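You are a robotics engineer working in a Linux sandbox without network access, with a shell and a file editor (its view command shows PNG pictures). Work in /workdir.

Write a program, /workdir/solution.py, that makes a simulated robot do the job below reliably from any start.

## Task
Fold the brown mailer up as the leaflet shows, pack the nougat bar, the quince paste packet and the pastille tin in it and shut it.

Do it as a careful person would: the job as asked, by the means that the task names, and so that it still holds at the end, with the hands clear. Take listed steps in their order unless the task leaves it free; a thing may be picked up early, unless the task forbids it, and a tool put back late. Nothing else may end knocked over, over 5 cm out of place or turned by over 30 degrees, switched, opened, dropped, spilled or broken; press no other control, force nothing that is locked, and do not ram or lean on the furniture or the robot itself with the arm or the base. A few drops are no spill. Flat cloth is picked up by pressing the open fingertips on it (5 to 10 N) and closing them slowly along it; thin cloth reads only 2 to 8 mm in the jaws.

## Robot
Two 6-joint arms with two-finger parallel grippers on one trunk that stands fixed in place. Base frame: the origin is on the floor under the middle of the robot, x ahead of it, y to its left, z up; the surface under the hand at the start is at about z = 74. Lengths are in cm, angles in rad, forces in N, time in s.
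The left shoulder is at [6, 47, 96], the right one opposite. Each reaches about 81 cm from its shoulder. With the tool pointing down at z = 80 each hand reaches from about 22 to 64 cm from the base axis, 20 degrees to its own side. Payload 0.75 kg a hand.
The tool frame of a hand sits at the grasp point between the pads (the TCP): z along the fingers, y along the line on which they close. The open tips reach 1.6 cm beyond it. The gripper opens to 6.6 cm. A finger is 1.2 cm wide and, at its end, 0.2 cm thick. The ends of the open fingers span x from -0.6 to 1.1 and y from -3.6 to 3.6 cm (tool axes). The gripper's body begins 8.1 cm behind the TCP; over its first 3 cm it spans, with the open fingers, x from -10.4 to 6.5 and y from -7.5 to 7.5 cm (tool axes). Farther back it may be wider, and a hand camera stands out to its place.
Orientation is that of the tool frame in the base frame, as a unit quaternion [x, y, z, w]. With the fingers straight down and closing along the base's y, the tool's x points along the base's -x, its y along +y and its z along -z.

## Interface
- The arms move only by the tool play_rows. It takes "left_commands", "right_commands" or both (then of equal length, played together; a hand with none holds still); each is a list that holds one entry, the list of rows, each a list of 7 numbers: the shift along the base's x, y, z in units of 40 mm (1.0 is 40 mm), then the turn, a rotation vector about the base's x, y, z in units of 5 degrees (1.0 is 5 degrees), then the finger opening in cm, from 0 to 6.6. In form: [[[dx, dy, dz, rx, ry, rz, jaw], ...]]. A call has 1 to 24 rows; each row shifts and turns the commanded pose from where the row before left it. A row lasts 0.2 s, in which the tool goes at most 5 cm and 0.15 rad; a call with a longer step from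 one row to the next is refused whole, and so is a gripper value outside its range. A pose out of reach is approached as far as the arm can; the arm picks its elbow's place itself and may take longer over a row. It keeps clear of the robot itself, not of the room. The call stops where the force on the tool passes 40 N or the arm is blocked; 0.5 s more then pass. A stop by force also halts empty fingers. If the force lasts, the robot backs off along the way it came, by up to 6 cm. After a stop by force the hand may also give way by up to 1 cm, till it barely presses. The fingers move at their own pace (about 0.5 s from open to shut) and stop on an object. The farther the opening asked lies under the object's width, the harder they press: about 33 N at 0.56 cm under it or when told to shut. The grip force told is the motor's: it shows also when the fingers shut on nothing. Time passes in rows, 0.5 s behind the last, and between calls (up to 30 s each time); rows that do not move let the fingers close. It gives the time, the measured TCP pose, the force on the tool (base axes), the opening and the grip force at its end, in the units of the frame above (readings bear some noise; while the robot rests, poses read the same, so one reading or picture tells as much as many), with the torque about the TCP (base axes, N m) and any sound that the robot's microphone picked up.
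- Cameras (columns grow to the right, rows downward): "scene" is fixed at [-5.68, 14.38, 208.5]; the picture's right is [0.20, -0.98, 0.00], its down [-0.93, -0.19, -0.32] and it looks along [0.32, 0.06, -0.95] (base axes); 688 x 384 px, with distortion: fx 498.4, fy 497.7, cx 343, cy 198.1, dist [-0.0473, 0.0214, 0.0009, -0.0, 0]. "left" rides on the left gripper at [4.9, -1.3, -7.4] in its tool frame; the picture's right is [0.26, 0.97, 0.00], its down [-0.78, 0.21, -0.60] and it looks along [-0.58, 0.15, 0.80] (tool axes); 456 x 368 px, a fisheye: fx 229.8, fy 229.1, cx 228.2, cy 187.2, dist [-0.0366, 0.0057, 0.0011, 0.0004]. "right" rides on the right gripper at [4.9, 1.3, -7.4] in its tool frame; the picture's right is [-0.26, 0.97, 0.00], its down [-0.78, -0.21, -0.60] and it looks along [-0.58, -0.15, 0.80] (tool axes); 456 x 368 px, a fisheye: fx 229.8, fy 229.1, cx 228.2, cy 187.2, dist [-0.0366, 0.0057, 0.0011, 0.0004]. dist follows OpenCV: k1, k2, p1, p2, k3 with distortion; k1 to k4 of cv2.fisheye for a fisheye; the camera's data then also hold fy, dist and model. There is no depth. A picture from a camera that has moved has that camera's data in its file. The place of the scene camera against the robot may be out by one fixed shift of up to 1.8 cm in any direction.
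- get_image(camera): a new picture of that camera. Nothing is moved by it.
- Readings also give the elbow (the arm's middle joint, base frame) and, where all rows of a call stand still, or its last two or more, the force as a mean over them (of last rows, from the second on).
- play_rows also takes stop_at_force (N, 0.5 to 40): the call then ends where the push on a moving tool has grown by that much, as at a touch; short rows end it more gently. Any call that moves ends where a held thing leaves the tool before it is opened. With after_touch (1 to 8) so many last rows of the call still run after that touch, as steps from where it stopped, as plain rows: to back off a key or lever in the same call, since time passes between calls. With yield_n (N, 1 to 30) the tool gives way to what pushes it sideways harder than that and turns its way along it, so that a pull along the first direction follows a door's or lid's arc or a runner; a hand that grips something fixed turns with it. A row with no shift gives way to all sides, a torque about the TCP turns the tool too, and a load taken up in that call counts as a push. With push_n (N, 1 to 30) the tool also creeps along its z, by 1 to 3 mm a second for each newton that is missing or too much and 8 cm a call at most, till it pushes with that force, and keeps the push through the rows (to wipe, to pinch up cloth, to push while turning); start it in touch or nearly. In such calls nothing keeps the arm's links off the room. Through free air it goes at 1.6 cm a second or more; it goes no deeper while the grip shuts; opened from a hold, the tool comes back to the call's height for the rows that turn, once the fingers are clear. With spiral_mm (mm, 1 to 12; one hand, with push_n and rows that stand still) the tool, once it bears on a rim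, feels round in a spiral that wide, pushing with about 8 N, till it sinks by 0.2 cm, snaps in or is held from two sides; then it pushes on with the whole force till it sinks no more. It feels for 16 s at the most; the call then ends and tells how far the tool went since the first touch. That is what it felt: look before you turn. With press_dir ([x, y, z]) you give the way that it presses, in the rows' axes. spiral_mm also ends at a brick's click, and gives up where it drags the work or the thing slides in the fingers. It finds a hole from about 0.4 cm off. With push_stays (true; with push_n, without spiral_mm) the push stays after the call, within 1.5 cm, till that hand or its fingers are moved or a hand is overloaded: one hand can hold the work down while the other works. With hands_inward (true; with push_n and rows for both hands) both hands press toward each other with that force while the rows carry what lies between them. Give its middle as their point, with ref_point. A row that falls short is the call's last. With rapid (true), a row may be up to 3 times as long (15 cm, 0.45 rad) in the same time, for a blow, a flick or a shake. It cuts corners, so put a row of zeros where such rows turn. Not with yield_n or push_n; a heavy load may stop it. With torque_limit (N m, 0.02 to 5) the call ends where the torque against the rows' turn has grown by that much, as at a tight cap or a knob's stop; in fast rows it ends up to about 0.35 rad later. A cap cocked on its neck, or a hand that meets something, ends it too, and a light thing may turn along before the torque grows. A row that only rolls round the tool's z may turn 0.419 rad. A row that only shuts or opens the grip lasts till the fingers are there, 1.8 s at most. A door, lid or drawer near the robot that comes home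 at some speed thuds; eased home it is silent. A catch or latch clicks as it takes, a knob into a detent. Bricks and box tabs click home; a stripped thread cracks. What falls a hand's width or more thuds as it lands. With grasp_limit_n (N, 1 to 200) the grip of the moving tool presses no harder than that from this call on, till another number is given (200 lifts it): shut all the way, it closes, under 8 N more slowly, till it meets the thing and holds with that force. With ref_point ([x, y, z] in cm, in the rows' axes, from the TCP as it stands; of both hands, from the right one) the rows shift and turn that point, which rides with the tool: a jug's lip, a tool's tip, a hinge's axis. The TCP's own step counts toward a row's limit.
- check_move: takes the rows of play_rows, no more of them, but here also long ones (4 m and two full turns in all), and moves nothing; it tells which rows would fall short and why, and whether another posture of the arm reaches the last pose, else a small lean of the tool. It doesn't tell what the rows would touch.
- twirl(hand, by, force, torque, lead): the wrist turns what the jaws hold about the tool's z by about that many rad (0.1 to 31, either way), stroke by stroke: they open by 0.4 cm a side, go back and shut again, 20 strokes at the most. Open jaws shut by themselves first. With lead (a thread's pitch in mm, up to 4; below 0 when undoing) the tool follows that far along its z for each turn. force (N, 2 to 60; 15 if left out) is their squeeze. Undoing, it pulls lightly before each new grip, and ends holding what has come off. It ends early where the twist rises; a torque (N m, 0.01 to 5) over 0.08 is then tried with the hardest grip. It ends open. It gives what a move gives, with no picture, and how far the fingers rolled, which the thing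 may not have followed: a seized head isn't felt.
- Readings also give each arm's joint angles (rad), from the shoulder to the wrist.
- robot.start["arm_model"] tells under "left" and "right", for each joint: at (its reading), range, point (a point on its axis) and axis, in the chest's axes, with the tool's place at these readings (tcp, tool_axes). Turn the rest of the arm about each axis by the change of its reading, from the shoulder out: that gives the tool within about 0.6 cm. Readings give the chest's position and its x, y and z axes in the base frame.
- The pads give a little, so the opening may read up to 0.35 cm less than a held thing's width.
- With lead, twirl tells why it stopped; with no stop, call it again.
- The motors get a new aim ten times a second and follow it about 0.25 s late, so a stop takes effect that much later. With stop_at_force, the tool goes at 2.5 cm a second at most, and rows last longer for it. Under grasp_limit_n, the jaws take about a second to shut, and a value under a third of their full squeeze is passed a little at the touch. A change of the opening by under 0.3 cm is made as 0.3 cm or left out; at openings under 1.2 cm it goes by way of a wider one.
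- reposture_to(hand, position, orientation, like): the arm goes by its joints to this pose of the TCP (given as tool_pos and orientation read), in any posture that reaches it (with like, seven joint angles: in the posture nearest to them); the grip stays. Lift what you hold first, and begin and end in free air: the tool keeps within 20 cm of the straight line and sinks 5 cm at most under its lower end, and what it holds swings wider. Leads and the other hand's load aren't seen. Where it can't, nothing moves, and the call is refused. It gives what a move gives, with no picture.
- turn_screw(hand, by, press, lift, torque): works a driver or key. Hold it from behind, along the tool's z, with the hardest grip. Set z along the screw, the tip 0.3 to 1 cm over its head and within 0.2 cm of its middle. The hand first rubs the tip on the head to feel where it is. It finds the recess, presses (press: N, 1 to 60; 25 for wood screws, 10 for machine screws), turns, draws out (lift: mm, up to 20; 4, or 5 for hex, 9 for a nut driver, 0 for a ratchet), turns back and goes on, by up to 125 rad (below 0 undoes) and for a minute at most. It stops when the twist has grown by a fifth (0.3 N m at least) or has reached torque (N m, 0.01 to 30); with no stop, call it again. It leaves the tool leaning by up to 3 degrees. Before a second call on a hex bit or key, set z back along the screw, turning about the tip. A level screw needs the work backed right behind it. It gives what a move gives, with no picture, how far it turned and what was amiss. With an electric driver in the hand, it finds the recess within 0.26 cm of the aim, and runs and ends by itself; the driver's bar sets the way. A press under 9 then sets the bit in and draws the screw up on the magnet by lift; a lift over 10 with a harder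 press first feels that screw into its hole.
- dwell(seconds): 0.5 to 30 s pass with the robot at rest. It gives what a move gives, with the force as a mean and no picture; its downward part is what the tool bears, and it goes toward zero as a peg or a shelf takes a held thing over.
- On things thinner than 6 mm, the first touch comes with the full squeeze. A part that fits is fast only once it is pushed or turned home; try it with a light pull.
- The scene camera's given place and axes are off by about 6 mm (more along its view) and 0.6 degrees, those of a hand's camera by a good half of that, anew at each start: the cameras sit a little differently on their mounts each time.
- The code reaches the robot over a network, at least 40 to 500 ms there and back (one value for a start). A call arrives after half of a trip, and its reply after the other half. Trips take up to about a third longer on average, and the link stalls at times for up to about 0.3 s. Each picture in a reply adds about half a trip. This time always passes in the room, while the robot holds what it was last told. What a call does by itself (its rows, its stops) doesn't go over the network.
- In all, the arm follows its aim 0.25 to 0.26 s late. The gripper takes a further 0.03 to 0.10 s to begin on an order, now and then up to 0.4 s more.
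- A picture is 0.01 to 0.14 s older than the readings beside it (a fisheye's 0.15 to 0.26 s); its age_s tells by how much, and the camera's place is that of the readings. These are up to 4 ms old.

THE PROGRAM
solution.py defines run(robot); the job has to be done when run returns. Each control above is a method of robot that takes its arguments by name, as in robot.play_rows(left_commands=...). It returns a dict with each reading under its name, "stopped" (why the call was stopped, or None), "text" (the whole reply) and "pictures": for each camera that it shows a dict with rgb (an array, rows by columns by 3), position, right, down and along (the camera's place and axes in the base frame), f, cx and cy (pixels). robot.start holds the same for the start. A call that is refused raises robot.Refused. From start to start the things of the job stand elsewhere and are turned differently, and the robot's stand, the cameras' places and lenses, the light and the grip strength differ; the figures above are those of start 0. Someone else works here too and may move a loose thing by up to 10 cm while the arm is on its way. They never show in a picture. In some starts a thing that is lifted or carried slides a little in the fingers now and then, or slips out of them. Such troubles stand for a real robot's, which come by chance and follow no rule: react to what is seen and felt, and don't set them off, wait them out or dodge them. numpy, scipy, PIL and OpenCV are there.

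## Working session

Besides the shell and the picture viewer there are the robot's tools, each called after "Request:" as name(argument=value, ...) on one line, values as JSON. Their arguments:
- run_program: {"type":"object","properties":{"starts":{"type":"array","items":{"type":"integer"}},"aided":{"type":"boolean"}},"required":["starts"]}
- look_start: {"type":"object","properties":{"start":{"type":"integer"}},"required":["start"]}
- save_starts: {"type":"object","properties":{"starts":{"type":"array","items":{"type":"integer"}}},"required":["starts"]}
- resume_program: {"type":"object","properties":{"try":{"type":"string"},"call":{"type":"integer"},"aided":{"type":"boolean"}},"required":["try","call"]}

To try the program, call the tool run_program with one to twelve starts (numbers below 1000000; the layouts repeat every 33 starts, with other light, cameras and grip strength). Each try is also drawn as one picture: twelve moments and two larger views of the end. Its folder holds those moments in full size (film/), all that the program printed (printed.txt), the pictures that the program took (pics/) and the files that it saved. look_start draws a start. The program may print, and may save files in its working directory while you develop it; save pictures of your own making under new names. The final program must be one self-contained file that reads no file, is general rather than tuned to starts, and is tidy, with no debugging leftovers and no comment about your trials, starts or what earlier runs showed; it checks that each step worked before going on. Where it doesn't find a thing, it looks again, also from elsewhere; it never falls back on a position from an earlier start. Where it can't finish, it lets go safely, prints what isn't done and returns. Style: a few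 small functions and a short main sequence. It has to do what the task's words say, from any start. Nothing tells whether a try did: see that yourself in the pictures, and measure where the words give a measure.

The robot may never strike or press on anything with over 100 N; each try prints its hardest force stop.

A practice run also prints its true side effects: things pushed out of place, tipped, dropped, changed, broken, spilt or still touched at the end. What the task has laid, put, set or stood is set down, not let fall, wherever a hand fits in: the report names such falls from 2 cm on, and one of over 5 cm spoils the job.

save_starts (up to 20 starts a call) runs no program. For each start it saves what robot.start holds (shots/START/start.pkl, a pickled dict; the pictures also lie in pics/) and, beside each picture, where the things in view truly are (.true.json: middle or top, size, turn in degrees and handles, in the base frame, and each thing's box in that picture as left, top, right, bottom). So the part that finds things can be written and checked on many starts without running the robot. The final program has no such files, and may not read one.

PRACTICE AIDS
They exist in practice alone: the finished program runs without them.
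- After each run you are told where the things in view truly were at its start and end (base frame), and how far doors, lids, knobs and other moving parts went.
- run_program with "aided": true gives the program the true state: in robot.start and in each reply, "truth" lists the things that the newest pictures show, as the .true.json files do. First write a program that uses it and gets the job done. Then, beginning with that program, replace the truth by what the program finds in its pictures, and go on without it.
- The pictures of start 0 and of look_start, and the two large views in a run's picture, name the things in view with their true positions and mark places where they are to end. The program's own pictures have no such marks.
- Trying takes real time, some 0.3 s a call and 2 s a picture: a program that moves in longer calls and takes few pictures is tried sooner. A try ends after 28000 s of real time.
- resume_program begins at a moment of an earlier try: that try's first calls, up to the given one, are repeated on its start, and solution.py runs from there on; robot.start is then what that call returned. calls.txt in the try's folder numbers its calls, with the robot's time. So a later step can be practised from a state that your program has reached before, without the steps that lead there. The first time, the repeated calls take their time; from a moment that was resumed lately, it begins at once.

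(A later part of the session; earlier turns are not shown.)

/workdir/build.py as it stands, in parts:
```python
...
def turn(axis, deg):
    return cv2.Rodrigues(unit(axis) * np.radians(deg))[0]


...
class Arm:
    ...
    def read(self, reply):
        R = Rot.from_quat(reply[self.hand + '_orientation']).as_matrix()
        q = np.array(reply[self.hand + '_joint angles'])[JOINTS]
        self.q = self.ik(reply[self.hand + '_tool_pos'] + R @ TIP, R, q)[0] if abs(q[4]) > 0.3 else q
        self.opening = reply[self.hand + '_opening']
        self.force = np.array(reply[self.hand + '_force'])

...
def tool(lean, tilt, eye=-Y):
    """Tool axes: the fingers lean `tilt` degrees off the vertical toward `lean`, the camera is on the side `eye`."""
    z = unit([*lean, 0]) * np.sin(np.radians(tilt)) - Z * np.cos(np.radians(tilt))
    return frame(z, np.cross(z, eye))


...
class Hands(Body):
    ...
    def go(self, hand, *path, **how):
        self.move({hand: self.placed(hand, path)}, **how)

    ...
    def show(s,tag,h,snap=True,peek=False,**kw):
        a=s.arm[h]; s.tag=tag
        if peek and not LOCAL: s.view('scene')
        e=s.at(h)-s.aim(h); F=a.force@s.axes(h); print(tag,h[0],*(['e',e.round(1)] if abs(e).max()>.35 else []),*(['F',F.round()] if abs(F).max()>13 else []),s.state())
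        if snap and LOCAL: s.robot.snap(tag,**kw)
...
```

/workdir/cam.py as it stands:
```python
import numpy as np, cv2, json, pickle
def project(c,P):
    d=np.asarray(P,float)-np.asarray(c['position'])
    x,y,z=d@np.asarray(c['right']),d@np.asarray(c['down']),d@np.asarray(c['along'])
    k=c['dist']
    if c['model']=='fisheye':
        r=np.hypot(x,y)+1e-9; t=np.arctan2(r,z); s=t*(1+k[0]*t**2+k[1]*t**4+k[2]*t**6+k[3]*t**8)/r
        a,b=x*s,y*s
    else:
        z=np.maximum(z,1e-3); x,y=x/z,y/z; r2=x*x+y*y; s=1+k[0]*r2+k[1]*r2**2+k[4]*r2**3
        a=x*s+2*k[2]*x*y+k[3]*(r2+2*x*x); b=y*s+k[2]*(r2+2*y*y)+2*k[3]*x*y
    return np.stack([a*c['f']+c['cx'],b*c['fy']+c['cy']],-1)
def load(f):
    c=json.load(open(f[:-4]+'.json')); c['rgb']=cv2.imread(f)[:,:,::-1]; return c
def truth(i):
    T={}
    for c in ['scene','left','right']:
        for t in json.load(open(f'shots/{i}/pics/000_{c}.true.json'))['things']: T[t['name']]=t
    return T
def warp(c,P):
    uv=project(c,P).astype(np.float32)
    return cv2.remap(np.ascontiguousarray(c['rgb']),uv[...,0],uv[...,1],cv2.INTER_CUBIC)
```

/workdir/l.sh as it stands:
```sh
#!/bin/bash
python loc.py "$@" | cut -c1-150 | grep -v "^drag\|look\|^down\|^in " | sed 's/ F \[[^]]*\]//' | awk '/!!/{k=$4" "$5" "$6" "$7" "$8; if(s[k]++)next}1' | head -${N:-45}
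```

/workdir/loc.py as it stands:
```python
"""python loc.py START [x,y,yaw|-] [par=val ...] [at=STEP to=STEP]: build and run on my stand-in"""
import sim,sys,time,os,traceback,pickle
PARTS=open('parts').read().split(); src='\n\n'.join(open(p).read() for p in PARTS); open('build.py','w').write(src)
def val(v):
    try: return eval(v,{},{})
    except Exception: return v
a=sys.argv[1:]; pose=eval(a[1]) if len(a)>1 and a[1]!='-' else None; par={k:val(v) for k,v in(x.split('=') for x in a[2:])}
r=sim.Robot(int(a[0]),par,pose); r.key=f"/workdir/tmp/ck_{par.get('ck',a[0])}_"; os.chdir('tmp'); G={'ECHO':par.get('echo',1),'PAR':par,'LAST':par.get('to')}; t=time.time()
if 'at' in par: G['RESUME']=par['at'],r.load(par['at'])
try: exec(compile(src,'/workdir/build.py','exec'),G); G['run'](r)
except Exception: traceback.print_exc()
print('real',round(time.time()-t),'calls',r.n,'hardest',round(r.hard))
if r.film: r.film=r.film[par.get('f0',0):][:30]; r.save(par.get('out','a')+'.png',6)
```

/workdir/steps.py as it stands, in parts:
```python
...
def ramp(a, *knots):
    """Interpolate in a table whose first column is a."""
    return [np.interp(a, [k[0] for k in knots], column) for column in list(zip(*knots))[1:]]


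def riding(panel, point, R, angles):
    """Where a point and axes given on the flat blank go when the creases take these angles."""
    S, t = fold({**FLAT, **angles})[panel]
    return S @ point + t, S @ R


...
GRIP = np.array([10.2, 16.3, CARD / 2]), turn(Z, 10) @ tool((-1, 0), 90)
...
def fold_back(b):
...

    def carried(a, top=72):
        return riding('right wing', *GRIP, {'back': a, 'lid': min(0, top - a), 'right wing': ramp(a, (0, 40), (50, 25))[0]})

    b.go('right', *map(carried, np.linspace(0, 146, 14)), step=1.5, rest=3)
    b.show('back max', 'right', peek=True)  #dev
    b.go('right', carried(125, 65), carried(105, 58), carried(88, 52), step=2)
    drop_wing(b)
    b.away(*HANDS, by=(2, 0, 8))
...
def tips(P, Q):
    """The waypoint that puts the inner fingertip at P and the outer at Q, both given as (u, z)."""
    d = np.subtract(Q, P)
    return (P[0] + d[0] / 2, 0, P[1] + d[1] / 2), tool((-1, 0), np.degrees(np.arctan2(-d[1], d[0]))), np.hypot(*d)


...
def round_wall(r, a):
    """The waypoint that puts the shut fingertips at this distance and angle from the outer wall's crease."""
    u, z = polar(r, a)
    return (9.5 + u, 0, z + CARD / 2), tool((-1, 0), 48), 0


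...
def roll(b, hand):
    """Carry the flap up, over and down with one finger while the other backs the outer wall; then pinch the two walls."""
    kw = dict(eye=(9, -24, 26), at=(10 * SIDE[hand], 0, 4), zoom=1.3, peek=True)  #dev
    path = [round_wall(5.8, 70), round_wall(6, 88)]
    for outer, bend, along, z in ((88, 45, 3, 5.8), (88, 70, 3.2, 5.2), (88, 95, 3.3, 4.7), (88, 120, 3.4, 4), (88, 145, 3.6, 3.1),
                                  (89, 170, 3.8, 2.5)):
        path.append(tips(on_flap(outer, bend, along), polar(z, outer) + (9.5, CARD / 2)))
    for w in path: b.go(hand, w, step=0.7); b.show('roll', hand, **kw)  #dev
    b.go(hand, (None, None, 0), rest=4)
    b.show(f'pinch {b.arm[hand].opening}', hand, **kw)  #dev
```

```bash
cd /workdir && cat sim.py; ls runs
```

```text
"""My own MuJoCo stand-in for the robot and the mailer (guessed physics), to debug paths before a real try."""
import os; os.environ['OPENBLAS_NUM_THREADS']='1'; os.environ['OMP_NUM_THREADS']='1'
import pickle,sys,copy,time,numpy as np,mujoco,cv2
from scipy.spatial.transform import Rotation as Rot
from cam import truth
G={}; exec(open('/workdir/motion.py').read(),G); exec(open('/workdir/vision.py').read(),G)
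Arm,PANELS,CREASES,TIP,JOINTS,turn,frame=(G[k] for k in 'Arm PANELS CREASES TIP JOINTS turn frame'.split())
KP=np.array([350,265,227,60,60,30.]); FR=KP*G['SLACK']; HANDS=('left','right')
GOODS={'nougat bar':(.06,'.75 .62 .12'),'quince paste packet':(.05,'.9 .4 .16'),'pastille tin':(.05,'.36 .24 .6')}
PAR=dict(soft=.7,my=0.55,fric=.1,rho=0.045,top=178,mu=0.45,muf=1.0,neg=-120,roll=100)
f=lambda a,s=1:' '.join(f'{v*s:.6g}' for v in np.ravel(a))
quat=lambda R:f(np.roll(Rot.from_matrix(R).as_quat(),1))
def xml(start,T,par):
    A='';B='';ACT='';EQ=''
    for sg in(-1,1):
        A+=f'<mesh name="fin{sg}" vertex="{f([(x,sg*y,z) for z,xs,ys in((1.6,(-.15,.95),(0,.15)),(-3.4,(-1.8,1.9),(.4,2.5)),(-5,(-2.3,2.9),(.5,2.9)),(-8.1,(-3.2,2.5),(.8,3.6))) for x in xs for y in ys],.01)}"/>'
    for h in HANDS:
        a=Arm(start,h); s=''; tcp=a.tip0-a.R0@TIP; prev=np.zeros(3); col='contype="2" conaffinity="1" rgba=".2 .2 .21 1" mass="0" margin="0"'
        for j in range(6):
            s+=f'<body pos="{f(a.points[j]-prev,.01)}" gravcomp="1"><inertial pos="0 0 0" mass=".4" diaginertia=".002 .002 .002"/><joint name="{h}{j}" axis="{f(a.axes[j])}" ref="{a.q0[j]}" armature="{KP[j]*6e-4}" damping="{KP[j]*.1}" frictionloss="{FR[j]}" solreffriction=".004 1" solimpfriction=".999 .9999 .001"/>'; prev=a.points[j]
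            if j in(1,3,4): s+=f'<geom name="{h} link{j}" type="capsule" size=".03" fromto="{f(a.points[j-(j==3)]-prev,.01)} {f(a.points[j+1]-prev,.01)}" {col}/>'
            ACT+=f'<position name="{h}{j}" joint="{h}{j}" kp="{KP[j]}"/>'
        s+=f'<body name="{h}" pos="{f(tcp-prev,.01)}" quat="{quat(a.R0)}" gravcomp="1"><geom name="{h} rail" type="box" size=".02 .074 .014" pos="-.008 0 -.095" {col}/><geom name="{h} motor" type="box" size=".028 .03 .03" pos="0 0 -.125" {col}/><geom name="{h} d405" type="box" size=".04 .022 .016" pos="-.064 0 -.098" {col}/><geom name="{h} eye" type="box" size=".017 .02 .014" pos=".048 {.013*(1 if h=="right" else -1)} -.095" {col} group="3"/>'
        for sg in(-1,1):
            s+=f'<body gravcomp="1"><inertial pos="0 0 0" mass=".05" diaginertia="1e-4 1e-4 1e-4"/><joint name="{h}f{sg}" type="slide" axis="0 {sg} 0" armature=".5" damping="150" range="-.001 .034"/><geom name="{h} finger{sg}" type="mesh" mesh="fin{sg}" {col} friction="{par["muf"]}" condim="4"/></body>'
        EQ+=f'<joint joint1="{h}f1" joint2="{h}f-1" solref=".003 1" solimp=".99 .999 .001"/>'; ACT+=f'<position name="{h}f" joint="{h}f1" kp="23000" forcerange="-66 66"/>'
        B+=s+'</body>'*7
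    def panel(n,origin):
        nonlocal A
        p,o=PANELS[n]; here=np.array([*o[0],.135]) if p else np.zeros(3); area=cv2.contourArea(o.astype(np.float32)); L=np.linalg.norm(o[1]-o[0]); MY=par['my']*L/100; K=MY/.26
        attr=f'name="{n}" mass="{area*par["rho"]/1000}" rgba=".68 .56 .39 1" friction="{par["mu"]}" contype="1" conaffinity="1"'
        if len(o)==4 and 'inner' not in n or n=='tuck': g=f'<geom type="box" pos="{f(np.r_[(o.max(0)+o.min(0))/2,.135]-here,.01)}" size="{f(np.r_[(o.max(0)-o.min(0))/2,.135],.01)}" {attr} {"group=%r"%"3" if n=="tuck" else ""}/>'
        else: g=f'<geom type="mesh" mesh="{n}" {attr}/>'
        A+=f'<mesh name="{n}" vertex="{f([np.r_[q,w]-here for q in o for w in(0,.27)],.01)}"/>'
        if n=='tuck': g+='<geom type="mesh" mesh="tuck" contype="0" conaffinity="0" mass="0" rgba=".68 .56 .39 1"/>'
        kids=''.join(panel(c,here) for c in PANELS if PANELS[c][0]==n)
        if not p: return g+kids
        hi=par['roll'] if n.endswith((' top',' inner')) else par['top']
        return f'<body name="{n}" pos="{f(here-origin,.01)}"><joint name="{n}" axis="{f([*(o[1]-o[0]),0])}" stiffness="{K}" damping="{MY*.06}" armature="1e-5" frictionloss="{MY*par["fric"]}" solreffriction=".004 1" solimpfriction=".9999 .9999 .001" range="{f(np.radians([par["neg"],hi]))}" solreflimit=".004 1" solimplimit=".99 .999 .001"/>{g}{kids}</body>'
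    m=T['brown mailer']; B+=f'<body name="base" pos="{f([*m["centre"][:2],74],.01)}" quat="{quat(turn([0,0,1],m["yaw"]))}"><freejoint name="base"/>{panel("base",None)}</body>'
    for s,sg in(('left',-1),('right',1)): EQ+=f'<connect name="{s} tab" site1="{s} a" site2="{s} b" active="false" solref=".02 1"/>'; B=B.replace(f'<joint name="{s} inner"',f'<site name="{s} a" pos="{sg*.0642} {-sg*.054} 0"/><joint name="{s} inner"').replace('<freejoint name="base"/>',f'<freejoint name="base"/><site name="{s} b" pos="{sg*.0867} 0 .00225"/>')
    for n,(ms,c) in GOODS.items():
        t=T[n]; B+=f'<body name="{n}" pos="{f(t["centre"],.01)}" quat="{quat(turn([0,0,1],t["yaw"]))}"><freejoint name="{n}"/><geom name="{n}" type="box" size="{f(t["size"],.005)}" mass="{ms}" rgba="{c} 1" friction=".5" contype="1" conaffinity="1"/></body>'
    return f'''<mujoco><compiler angle="radian"/><option timestep=".001" integrator="implicitfast" cone="elliptic" impratio="10"/><default><geom solref=".003 1" solimp=".98 .999 .001" friction=".3"/></default><asset>{A}</asset><worldbody>
    <geom name="table" type="plane" size="2 2 .1" pos="0 0 .74" rgba=".58 .58 .6 1" contype="1" conaffinity="1"/><geom name="platform" type="box" size=".2 .6 .03" pos="-.04 0 .803" rgba=".18 .18 .19 1" contype="0" conaffinity="0"/>{B}</worldbody><equality>{EQ}</equality><actuator>{ACT}</actuator></mujoco>'''
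RAYS={}
def rays(c):
    key=(c['model'],c['f'],c['cx'])
    if key not in RAYS:
        H,W=c['rgb'].shape[:2]; u,v=np.meshgrid(np.arange(W),np.arange(H)); K=np.array([[c['f'],0,c['cx']],[0,c['fy'],c['cy']],[0,0,1]])
        if c['model']=='fisheye':
            a,b=(u-c['cx'])/c['f'],(v-c['cy'])/c['fy']; r=np.hypot(a,b)+1e-9; t=r.copy(); k=c['dist']
            for _ in range(8): t=r/np.polyval([k[3],k[2],k[1],k[0],1],t*t)
            RAYS[key]=np.dstack([a/r*np.sin(t),b/r*np.sin(t),np.cos(t)]),r<1.0
        else:
            p=cv2.undistortPoints(np.dstack([u,v]).reshape(-1,1,2).astype(float),K,np.array(c['dist'])).reshape(H,W,2); RAYS[key]=np.dstack([p,0*u+1]),u>=0
    return RAYS[key]
class Robot:
    class Refused(Exception): pass
    def __init__(s,i,par={},pose=None,seed=0,pics=True):
        st=pickle.load(open(f'/workdir/shots/{i%33}/start.pkl','rb')); T=truth(i%33); s.par={**PAR,**par}; s.rng=r=np.random.default_rng(i+seed)
        for n in GOODS: T.setdefault(n,dict(truth(0)[n],centre=[60,-20,74.8]))
        if pose:
            T['brown mailer'].update(centre=[pose[0],pose[1],74.1],yaw=pose[2])
            for n,c in zip(GOODS,((30,52),(28,-45),(42,50))): T[n].update(centre=[*c,74.8])
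        s.m=m=mujoco.MjModel.from_xml_string(xml(st,T,s.par)); s.d=d=mujoco.MjData(m); s.arm={h:Arm(st,h) for h in HANDS}; s.st=st; s.pics=pics
        s.qi={h:[m.joint(f'{h}{j}').qposadr[0] for j in range(6)] for h in HANDS}; s.ci=np.array([m.joint(n).qposadr[0] for n in CREASES]); s.ji=np.array([m.joint(n).id for n in CREASES]); s.K0=m.jnt_stiffness[s.ji].copy(); s.top=np.array([np.zeros(len(CREASES)),np.full(len(CREASES),.26)])
        s.zero={h:r.normal(size=6)*np.radians([.4,.2,.3,.6,1.5,.8]) for h in HANDS}; s.mount={h:r.normal(size=3)*[.3,.22,.4] for h in HANDS}; s.scene=r.normal(size=6)*[.7,.7,.7,.006,.006,.006]
        s.cmd={};s.qc={};s.jaw={};s.cam={};s.stay={h:None for h in HANDS}; s.film=[]; s.warned=set(); s.n=0; s.hard=0
        for h,a in s.arm.items():
            s.qc[h]=a.q.copy(); p,R,_=a.fk(a.q); s.cmd[h]=(p-R@TIP,R); s.jaw[h]=6.6; d.qpos[s.qi[h]]=a.q+s.zero[h]
            for sg in(-1,1): d.joint(f'{h}f{sg}').qpos=.033
            c=st['pictures'][h]; s.cam[h]=(c['position']-s.cmd[h][0])@R,R.T@np.array([c[k] for k in('right','down','along')]).T
        s.run(.3); s.start={**st,**s.rep(),'pictures':{c:s.picture(c) for c in('left','right','scene')}}
    def store(s,name,mark):
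        d=s.d; pickle.dump((mark,{k:getattr(d,k).copy() for k in('qpos','qvel','ctrl','eq_active','qacc_warmstart')},d.time,s.top,s.cmd,s.qc,s.jaw),open(s.key+name+'.pkl','wb'))
    def load(s,name):
        mark,D,s.d.time,s.top,s.cmd,s.qc,s.jaw=pickle.load(open(s.key+name+'.pkl','rb'))
        for k,v in D.items(): getattr(s.d,k)[:]=v
        s.crease(); mujoco.mj_forward(s.m,s.d); return mark
    def crease(s):
        q=s.d.qpos[s.ci]; ref,lim=s.top; need=np.maximum(.21,abs(q)*.5); y=(abs(q-ref)>need)&((q*ref<0)|(abs(q)>abs(ref))); ref[y]=np.clip(ref,q-need,q+need)[y]; lim[y]=np.maximum(lim,need)[y]
        K=s.K0*(.26/lim)**s.par['soft']; s.m.qpos_spring[s.ci]=ref; s.m.jnt_stiffness[s.ji]=K; s.m.dof_frictionloss[s.m.jnt_dofadr[s.ji]]=K*np.minimum(.12,lim*.25)
    def q(s,h): return s.d.qpos[s.qi[h]]-s.zero[h]
    def force(s,h,real=False):
        p,R,J=s.arm[h].fk(s.q(h)); J=J.copy(); J[:3]=(J[:3]+np.cross(J[3:].T,-R@TIP).T)/100
        tau=s.d.qfrc_constraint[s.qi[h]]
        tau=np.sign(tau)*np.maximum(abs(tau)-FR*1.05,0)+(0 if real else .7*np.clip(tau,-FR,FR))
        return np.linalg.solve(J@J.T+np.diag([0,0,0,1,1,1])*1e-3+1e-6*np.eye(6),J@tau)[:3]
    def run(s,t):
        m,d=s.m,s.d
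        for _ in range(round(t/.02)):
            for h in HANDS:
                i=m.actuator(f'{h}0').id; goal=s.qc[h]+s.zero[h]; d.ctrl[i:i+6]=goal if d.time==0 else d.ctrl[i:i+6]+(goal-d.ctrl[i:i+6])*.17
                j=(s.jaw[h]-.56*(s.jaw[h]<.05))/200; d.ctrl[i+6]=j if d.time==0 else d.ctrl[i+6]+np.clip(j-d.ctrl[i+6],-.0014,.0014)
                if s.jaw[h]<.05 and d.joint(f'{h}f1').qpos[0]<.0002: d.ctrl[i+6]=0
            mujoco.mj_step(m,d,10); s.crease(); mujoco.mj_step(m,d,10); s.crease()
            for side in HANDS:
                e=m.equality(side+' tab').id
                if not d.eq_active[e] and np.linalg.norm(d.site(side+' a').xpos-d.site(side+' b').xpos)<.003: d.eq_active[e]=1; s.sound+=' a click'
        for c in d.contact:
            a,b=sorted([m.geom(c.geom1).name,m.geom(c.geom2).name],key=lambda n:not n.endswith(('rail','motor','d405','eye','link1','link3','link4')))
            if a.endswith(('rail','motor','d405','eye','link1','link3','link4')) and c.dist<0: s.warn(f'{a} touches {b}')
    sound=''; trace=None
    def touch(s,prefix):
        out={}; w=np.zeros(6); b=s.d.body('base'); B=b.xmat.reshape(3,3)
        for i,c in enumerate(s.d.contact):
            n=[s.m.geom(c.geom1).name,s.m.geom(c.geom2).name]
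            for k in(0,1):
                if n[k].startswith(prefix):
                    mujoco.mj_contactForce(s.m,s.d,i,w); F=(c.frame.reshape(3,3).T@w[:3])*(1 if k==0 else -1); o=out.setdefault(n[1-k],[np.zeros(3),None]); o[0]+=F@B; o[1]=((c.pos-b.xpos)*100)@B
        return ' '.join(f'{n}:{F.round(1)}@{p.round(2)}' for n,(F,p) in out.items())
    def warn(s,w):
        if (w,s.n//3) not in s.warned: s.warned.add((w,s.n//3)); print(f'   !! call {s.n}: {w}')
    def clear(s):
        m=s.m; P=lambda h:[m.geom(f'{h} {n}').id for n in('rail','motor','d405','eye','finger1','finger-1','link3','link4')]
        for A,B,w in((P('left'),P('right'),'hands'),(P('left')+P('right'),[m.geom('platform').id],'platform')):
            x,a,b=min((mujoco.mj_geomDistance(m,s.d,a,b,.04,None),a,b) for a in A for b in B)
            if x<.03: s.warn(f'near {m.geom(a).name} / {m.geom(b).name} {int(x*100)}')
    def aim(s,h,p,R):
        a=s.arm[h]; q,miss=a.ik(p+R@TIP,R,s.qc[h])
        if miss>.1 or not a.allows(q): s.warn(f'{h} out of reach {q.round(2)}'); return False
        if abs(q-s.qc[h]).max()>.25: s.warn(f'{h} fast joints {q.round(2)}')
        s.qc[h]=q; s.cmd[h]=(p,R); return True
    def play_rows(s,left_commands=None,right_commands=None,push_n=None,press_dir=None,push_stays=False,grasp_limit_n=None,**kw):
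        rows={h:r[0] for h,r in zip(HANDS,(left_commands,right_commands)) if r}; s.n+=1; s.sound=''; stopped=None; text=''
        for h in rows:
            s.stay[h]=None
            if grasp_limit_n: s.m.actuator(f'{h}f').forcerange[0]=-2*min(33,grasp_limit_n)
        def creep(h):
            R=s.cmd[h][1]; w=np.array(press_dir if press_dir is not None else R[:,2],float); w/=np.linalg.norm(w); F=-s.force(h,True)@w
            return w*(max(.16,push_n*.02) if abs(F)<.5 else np.clip((push_n-F)*.02,-.25,.25)),F
        for _ in range(30 if push_n else 0):
            c={h:creep(h) for h in rows}
            if all(F>.7*push_n for _,F in c.values()): break
            for h in rows: s.aim(h,s.cmd[h][0]+c[h][0],s.cmd[h][1])
            s.run(.1)
        for k in range(len(next(iter(rows.values())))):
            for half in range(2):
                for h,r in rows.items():
                    row=np.array(r[k]); p,R=s.cmd[h]; p=p+row[:3]*2; s.jaw[h]=row[6]; assert np.linalg.norm(row[:3])<=1.2501 and np.linalg.norm(row[3:6])*5<=8.6
                    if push_n: p=p+creep(h)[0]
                    if not s.aim(h,p,Rot.from_rotvec(np.radians(row[3:6])*2.5).as_matrix()@R): text='out of reach'
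                s.run(.1)
                if s.trace and half: s.trace(s)
            s.clear(); F=max(np.linalg.norm(s.force(h)) for h in rows); s.hard=max(s.hard,F)
            if F>40: stopped=f'force in row {k}'; s.warn(stopped)
            if stopped or text:
                for h in (HANDS if stopped else rows): s.qc[h]=s.q(h); p,R,_=s.arm[h].fk(s.qc[h]); s.cmd[h]=(p-R@TIP,R)
                break
        s.run(.8); return s.rep(stopped,text+s.sound)
    def dwell(s,seconds): s.run(seconds); return s.rep()
    def truth(s):
        d=s.d; out=[]
        for n,name in [('base','brown mailer')]+[(n,n) for n in GOODS]:
            b=d.body(n); R=b.xmat.reshape(3,3); out.append(dict(name=name,centre=[round(float(v),1) for v in b.xpos*100+R[:,2]*.135*(n=='base')],yaw=np.degrees(np.arctan2(R[1,0],R[0,0])),tilt=np.degrees(np.arccos(min(1,R[2,2])))))
        for n in CREASES:
            name={'front':'front wall','back':'back wall','tuck':'tuck flap'}.get(n,n).replace('outer','outer wall').replace(' top',' wall top').replace('inner','inner wall').replace('wing','lid wing')
            out.append(dict(name='brown mailer '+name,now=float(np.degrees(d.joint(n).qpos[0]))))
        return out
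    def rep(s,stopped=None,text=''):
        r=dict(time_s=round(s.d.time,1),text=text,stopped=stopped,truth=s.truth(),pictures={})
        for h,a in s.arm.items():
            p,R,_=a.fk(s.q(h)); q=np.zeros(7); q[JOINTS]=s.q(h); o=s.d.joint(f'{h}f1').qpos[0]*200
            r.update({h+'_tool_pos':p-R@TIP,h+'_orientation':Rot.from_matrix(R).as_quat(),h+'_joint angles':q.round(3),h+'_opening':round(max(0,o),2),h+'_force':s.force(h),h+'_grasp_force':min(33,max(0,(o-s.jaw[h])*59))})
        return r
    def render(s,eye,D,groups=(1,1,1,0,0,0)):
        H,W=D.shape[:2]; n=H*W; g=np.zeros(n,np.int32); dist=np.zeros(n); nm=np.zeros(3*n)
        mujoco.mj_multiRay(s.m,s.d,np.array(eye)/100,np.ascontiguousarray(D).ravel(),np.array(groups,np.uint8),True,-1,g,dist,nm,n,5.)
        nm=nm.reshape(n,3); L=np.array([.35,-.45,.82]); shade=.62+.2*nm[:,2]+.28*np.maximum(nm@L,0)
        return (np.where(g[:,None]<0,.7,s.m.geom_rgba[g,:3]*shade[:,None])*255).reshape(H,W,3)
    def picture(s,name):
        c=dict(s.st['pictures'][name]); D,ok=rays(c)
        if name=='scene': eye=np.array(c['position'])+s.scene[:3]; A=Rot.from_rotvec(s.scene[3:]).as_matrix()@np.array([c[k] for k in('right','down','along')]).T
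        else:
            p,R,_=s.arm[name].fk(s.q(name)); c['position']=p-R@TIP+R@s.cam[name][0]; c['right'],c['down'],c['along']=(R@s.cam[name][1]).T
            b=s.d.body(name); R=b.xmat.reshape(3,3); eye=b.xpos*100+R@(s.cam[name][0]+s.mount[name]+[0,0,.0]); A=R@s.cam[name][1]
        c['rgb']=(s.render(eye,D@A.T)*ok[...,None]+s.rng.normal(size=D.shape)*2).clip(0,255).astype(np.uint8); return c
    def get_image(s,camera): s.n+=1; s.run(.2); return {**s.rep(),'pictures':{camera:s.picture(camera)}}
    def snap(s,tag,eye=(38,-34,30),at=(5,0,6),zoom=1.0):
        b=s.d.body('base'); R=b.xmat.reshape(3,3); B=turn([0,0,1],np.degrees(np.arctan2(R[1,0],R[0,0]))); z=B@(np.array(at)-eye); z=z/np.linalg.norm(z); x=np.cross(z,[0,0,1]); x/=np.linalg.norm(x)
        u,v=np.meshgrid(np.linspace(-.4,.4,300)/zoom,np.linspace(-.32,.32,240)/zoom); im=s.render(b.xpos*100+B@eye,z+u[...,None]*x+v[...,None]*np.cross(z,x),(1,1,1,1,0,0))
        im=im.clip(0,255).astype(np.uint8); im[cv2.Canny(im,12,30)>0]//=2; im=np.ascontiguousarray(im[:,:,::-1]); cv2.putText(im,tag[:34],(3,12),0,.42,(0,0,160),1); s.film.append(im)
    def save(s,path,cols=5):
        F=s.film+[s.film[0]*0]*(-len(s.film)%cols); cv2.imwrite(path,np.vstack([np.hstack(F[k:k+cols]) for k in range(0,len(F),cols)]))
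if __name__=='__main__':
    t=time.time(); r=Robot(0,pose=(35,0,-90)); print(time.time()-t); t=time.time(); r.run(5); print(time.time()-t); r.snap('a'); print(time.time()-t)
    cv2.imwrite('tmp/a.png',np.hstack([r.start['pictures']['right']['rgb'][:,:,::-1],r.start['pictures']['scene']['rgb'][:368,:,::-1],cv2.resize(r.film[0],(460,368))])); print(r.truth()[:6])
003_start0
004_start0
005_start0
006_start0
007_start0
008_start0
008_start3
009_start24
010_start24
011_start15
011_start26
011_start6
012_start0
012_start6
013_start26
013_start6
014_start26
014_start6
015_start26
015_start6
016_start26
016_start6
017_start26
017_start6
018_start26
018_start6
019_start6
020_start26
020_start39
020_start59
020_start6
020_start72
020_start92
021_start26
021_start39
021_start59
021_start6
022_start105
022_start125
022_start26
022_start39
022_start59
022_start6
022_start72
022_start92
023_start125
024_start105
024_start26
024_start39
024_start59
024_start6
024_start72
025_start125
```

View /workdir/tmp/a.png

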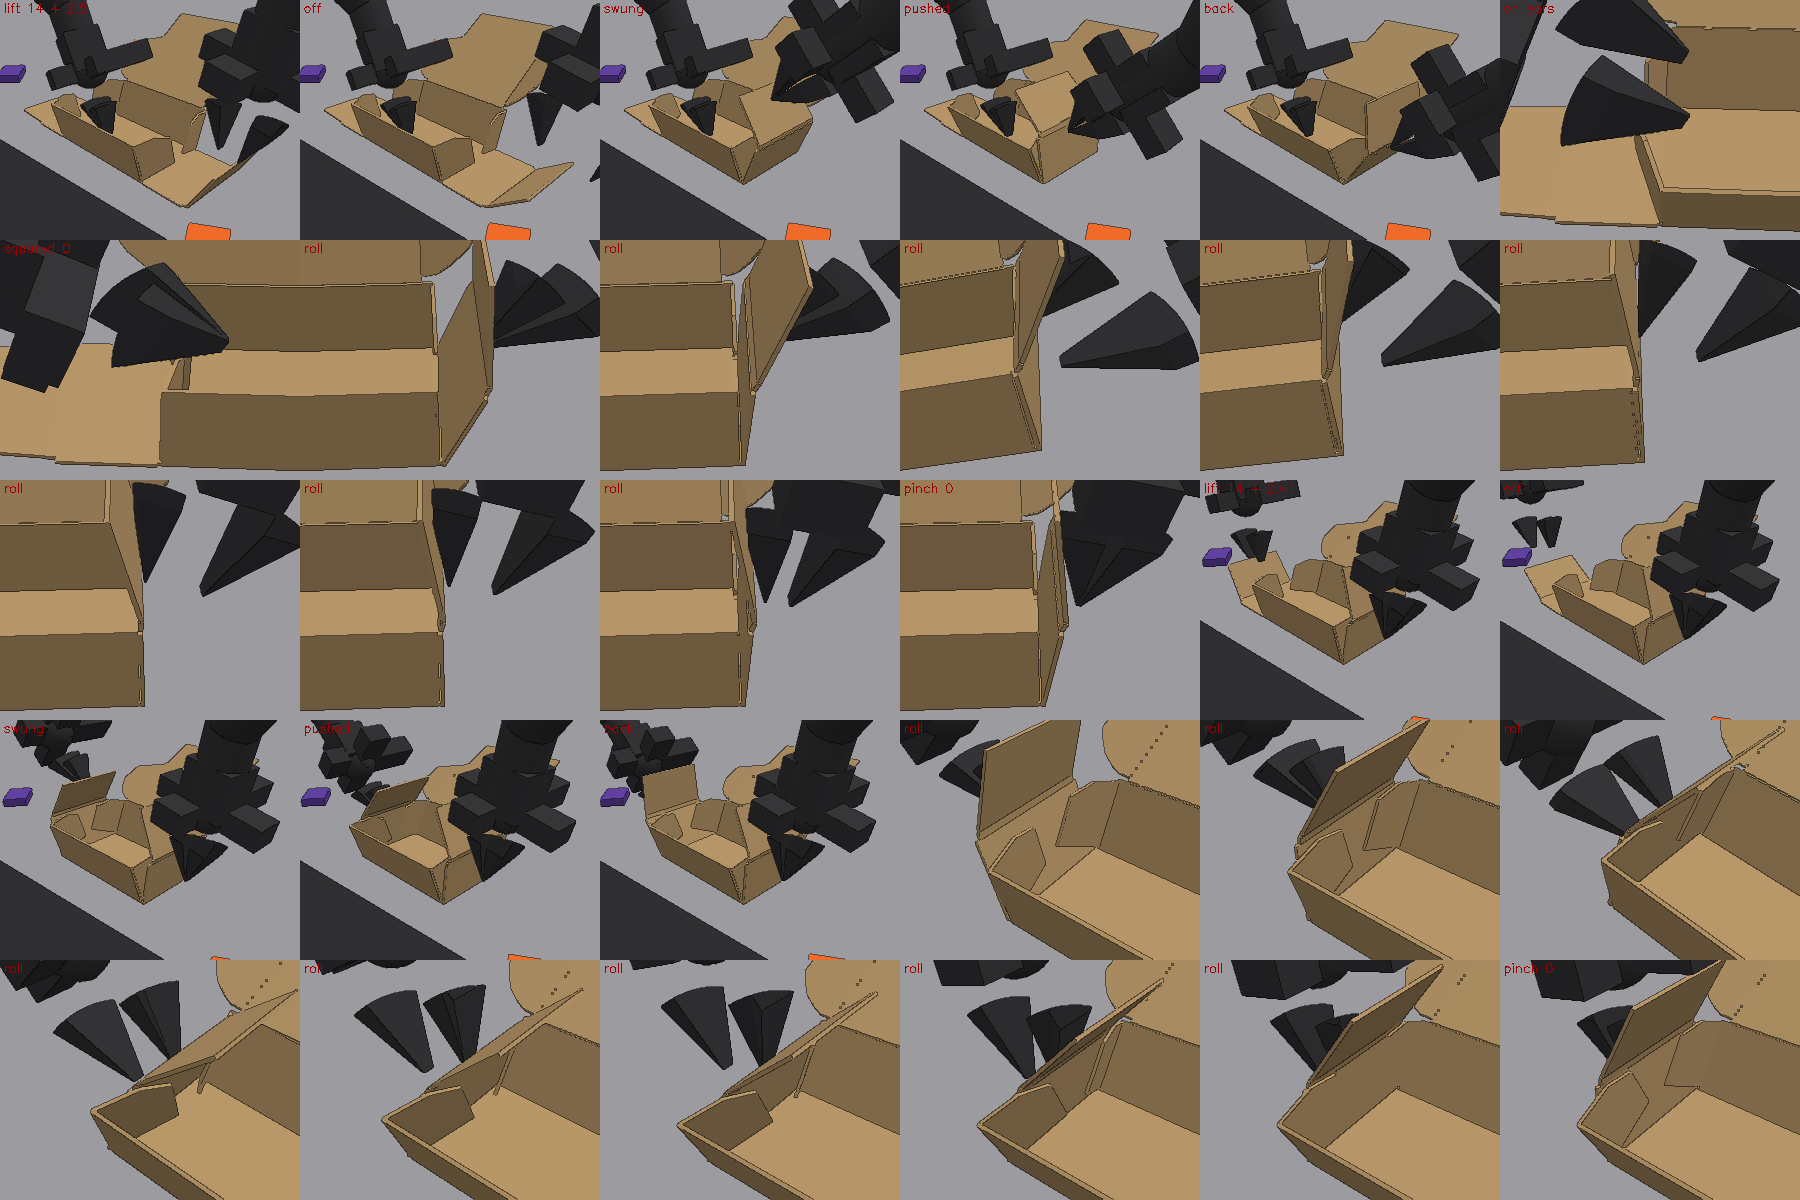

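```bash
cd /workdir && python - <<'E'
s=open('steps.py').read()
s=s.replace("""    def carried(a, top=72):
        return riding('right wing', *GRIP, {'back': a, 'lid': min(0, top - a), 'right wing': ramp(a, (0, 40), (50, 25))[0]})

    b.go('right', *map(carried, np.linspace(0, 146, 14)), step=1.5, rest=3)
    b.show('back max', 'right', peek=True)  #dev
    b.go('right', carried(125, 65), carried(105, 58), carried(88, 52), step=2)
""","""    def carried(back, lid, wing):
        return riding('right wing', *GRIP, {'back': back, 'lid': lid, 'right wing': wing})

    b.go('right', *[carried(a, *ramp(a, (0, 0, 40), (50, 0, 25), (72, 0, 18), (146, -74, -15))) for a in np.linspace(0, 146, 14)],
         step=1.5, rest=3)
    b.show('back max', 'right', peek=True)  #dev
    b.go('right', carried(125, -68, -15), carried(105, -58, -12), carried(86, -44, -8), step=2)
""")
s=s.replace("path = [round_wall(5.8, 70), round_wall(6, 88)]","path = [round_wall(5.8, 70), round_wall(5.8, 86), tips((10, 7.6), (10.6, 5.8))]")
open('steps.py','w').write(s)
E
time N=120 ./l.sh 6 - at=back to=rroll
```

```text
== back 59 110
hold l  
under r  
pinch r  Rw=40
back max r e [0.1 0.4 0.8]  B=138 lid=-66 Rw=-15
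out r  B=69 lid=-40 Rw=-4
== end 76 149
== lears 81 152
hold r  
ear l  B=74 Lbe=138
ear l  F=81 B=69 Lfe=139 Lbe=76
out l  F=77 Lfe=76
== rears 93 182
hold l  Lfe=71
ear r  B=76 Rbe=137
ear r  F=82 B=69 Rfe=137 Rbe=75
out r  F=77 Rfe=75
== rflap 103 206
lift 14 4 2.77 r e [ 0.4 -0.1  0.5]  Rt=8 Ri=52
off r  Rt=3 Ri=33
== rwall 112 223
swung r  F=73 Ro=69 Rt=14 Ri=42 Rfe=82 Rbe=79
pushed r  B=65 Ro=98 Rt=8 Ri=32 Rfe=112 Rbe=107
back r  F=70 Ro=57 Rfe=75 Rbe=75
== square 117 240
on ears l  
squared 0 l  F=93 B=93 Rfe=89 Lfe=100 Rbe=89 Lbe=108
== rroll 125 258
roll r  Ro=69
roll r  Ro=85
roll r  Lfe=103 Lbe=112
roll r  Ro=90 Rt=11
roll r  Rt=25 Ri=40
roll r  Rt=44 Ri=44
roll r e [-0.2  0.   1.1]  Rt=49 Ri=49
   !! call 74: right d405 touches right wing
roll r e [-0.2  0.1  0.7]  Rt=66 Ri=69
roll r e [-0.2  0.2  1. ]  Ri=97 Lfe=106
pinch 1.29 r e [-0.   0.2  0.9]  Rt=76 Lbe=116
== lflap 135 272
time 271.5
real 38 calls 76 hardest 37
real	0m39.400s
user	0m39.247s
sys	0m0.119s
```

View /workdir/tmp/a.png

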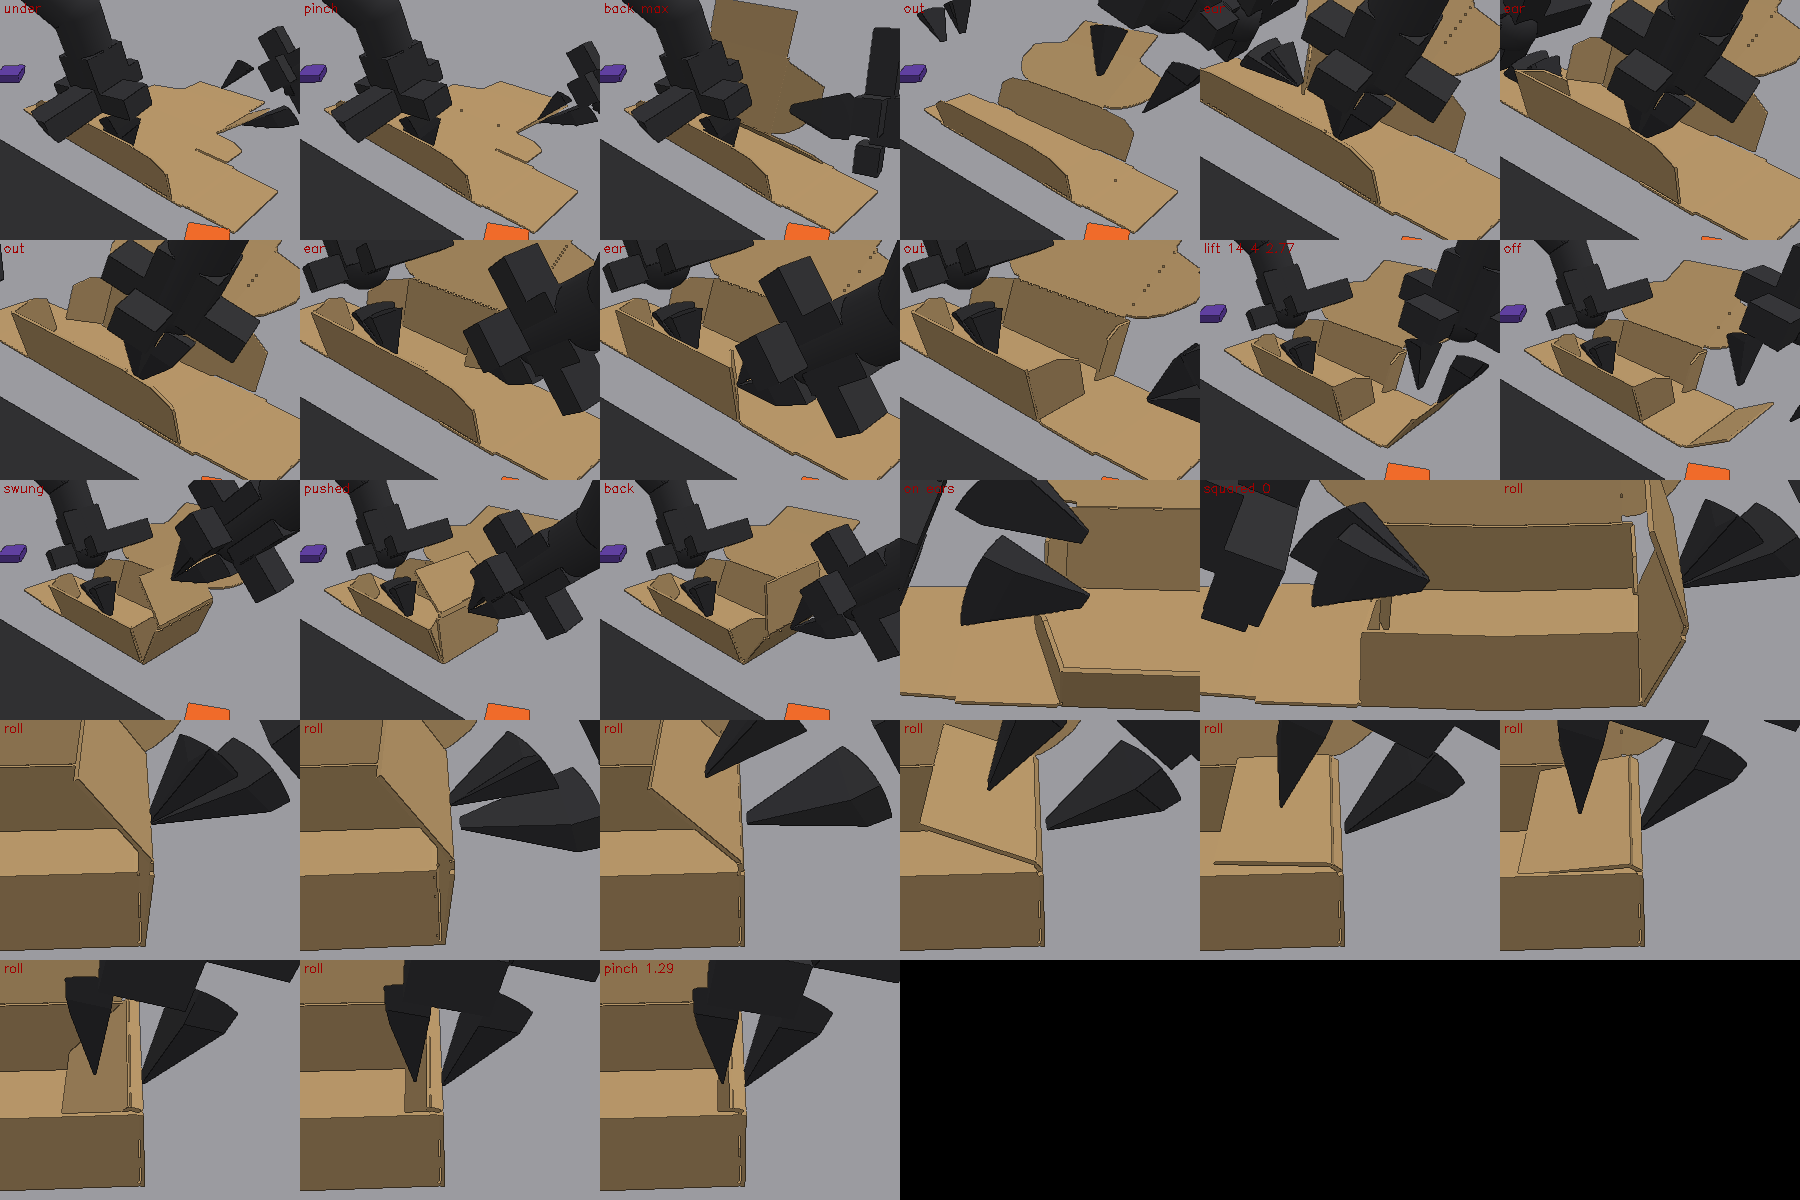

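```bash
cd /workdir && python - <<'E'
s=open('steps.py').read()
s=s.replace("""    return (P[0] + d[0] / 2, 0, P[1] + d[1] / 2), tool((-1, 0), np.degrees(np.arctan2(-d[1], d[0]))), np.hypot(*d)
""","""    tilt = np.degrees(np.arctan2(-d[1], d[0]))
    return (P[0] + d[0] / 2, 0, P[1] + d[1] / 2), turn(Y, tilt) @ tool((0, 1), ramp(tilt, (20, 14), (50, 0))[0]), np.hypot(*d)
""")
open('steps.py','w').write(s)
E
time N=120 ./l.sh 6 - at=rroll f0=4
```

```text
== rroll 125 258
roll r  Ro=69
roll r  Ro=85
roll r  Lfe=103 Lbe=112
roll r  Ro=90 Rt=11
roll r  Rt=25 Ri=40
roll r  Rt=44 Ri=45
roll r e [-0.2  0.1  0.8]  Rt=52 Ri=52
roll r e [-0.2  0.2  0.8]  Rt=66 Ri=69
roll r e [-0.2  0.3  1. ]  Ri=98 Lfe=106
pinch 1.31 r e [-0.3  0.3  0.8] box[ 0.  -0.4 -0.1] Rt=76 Lfe=110 Lbe=118
== lflap 135 272
TEXT [' a click']
  LOST
lift 14 4 4.03 l e [ 1.2 -0.5 -0.5] box[ 0.2  1.5 -0.7]t15 Lo=-6 Lt=-10 Li=-9
  LOST
off l t8 F=83 Lo=-15 Lt=-4 Li=-4
  LOST
lift 20 6 2.4 l t8 Lo=-13 Lt=-9
  LOST
off l t8 
  LOST
lift 12 6 2.4 l box[ 0.2  0.5 -0. ]t8 Lo=-13 Lt=-9 Li=-1
  LOST
off l t7 
  LOST
lift 20 4 2.4 l t7 Lo=-9 Lt=-14
off l t6 
lift 14 8 2.42 l box[ 0.4 -0.3 -2. ]t11 Lo=-45 Lt=34 Li=55
off l box[ 0.3 -0.6 -1.3]t6 B=84 Lo=-25 Lt=20 Li=33
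lift 24 5 2.41 l box[ 0.3 -0.7 -1.5]t7 Lo=-18 Lt=30 Li=44
off l box[ 0.3 -0.4 -1.2]t6 Lo=-24 Lt=20 Li=33
  LOST
lift 14 3 2.41 l t6 Lo=-20 Lt=30 Li=45
  LOST
off l t6 Lo=-24 Lt=20 Li=33
lift 20 8 2.41 l box[ 0.3 -0.5 -1.6]t7 Lo=-17 Lt=30 Li=44
off l box[ 0.3 -0.4 -1.4]t6 Lo=-24 Lt=20 Li=33
FAILED the right inner panel could not be lifted
failed r e [ 1.4 -0.7 -1.7] box[ 0.3 -0.4 -1.4]t6 
time 389.5
real 64 calls 86 hardest 30
real	1m5.513s
user	1m5.276s
sys	0m0.160s
```

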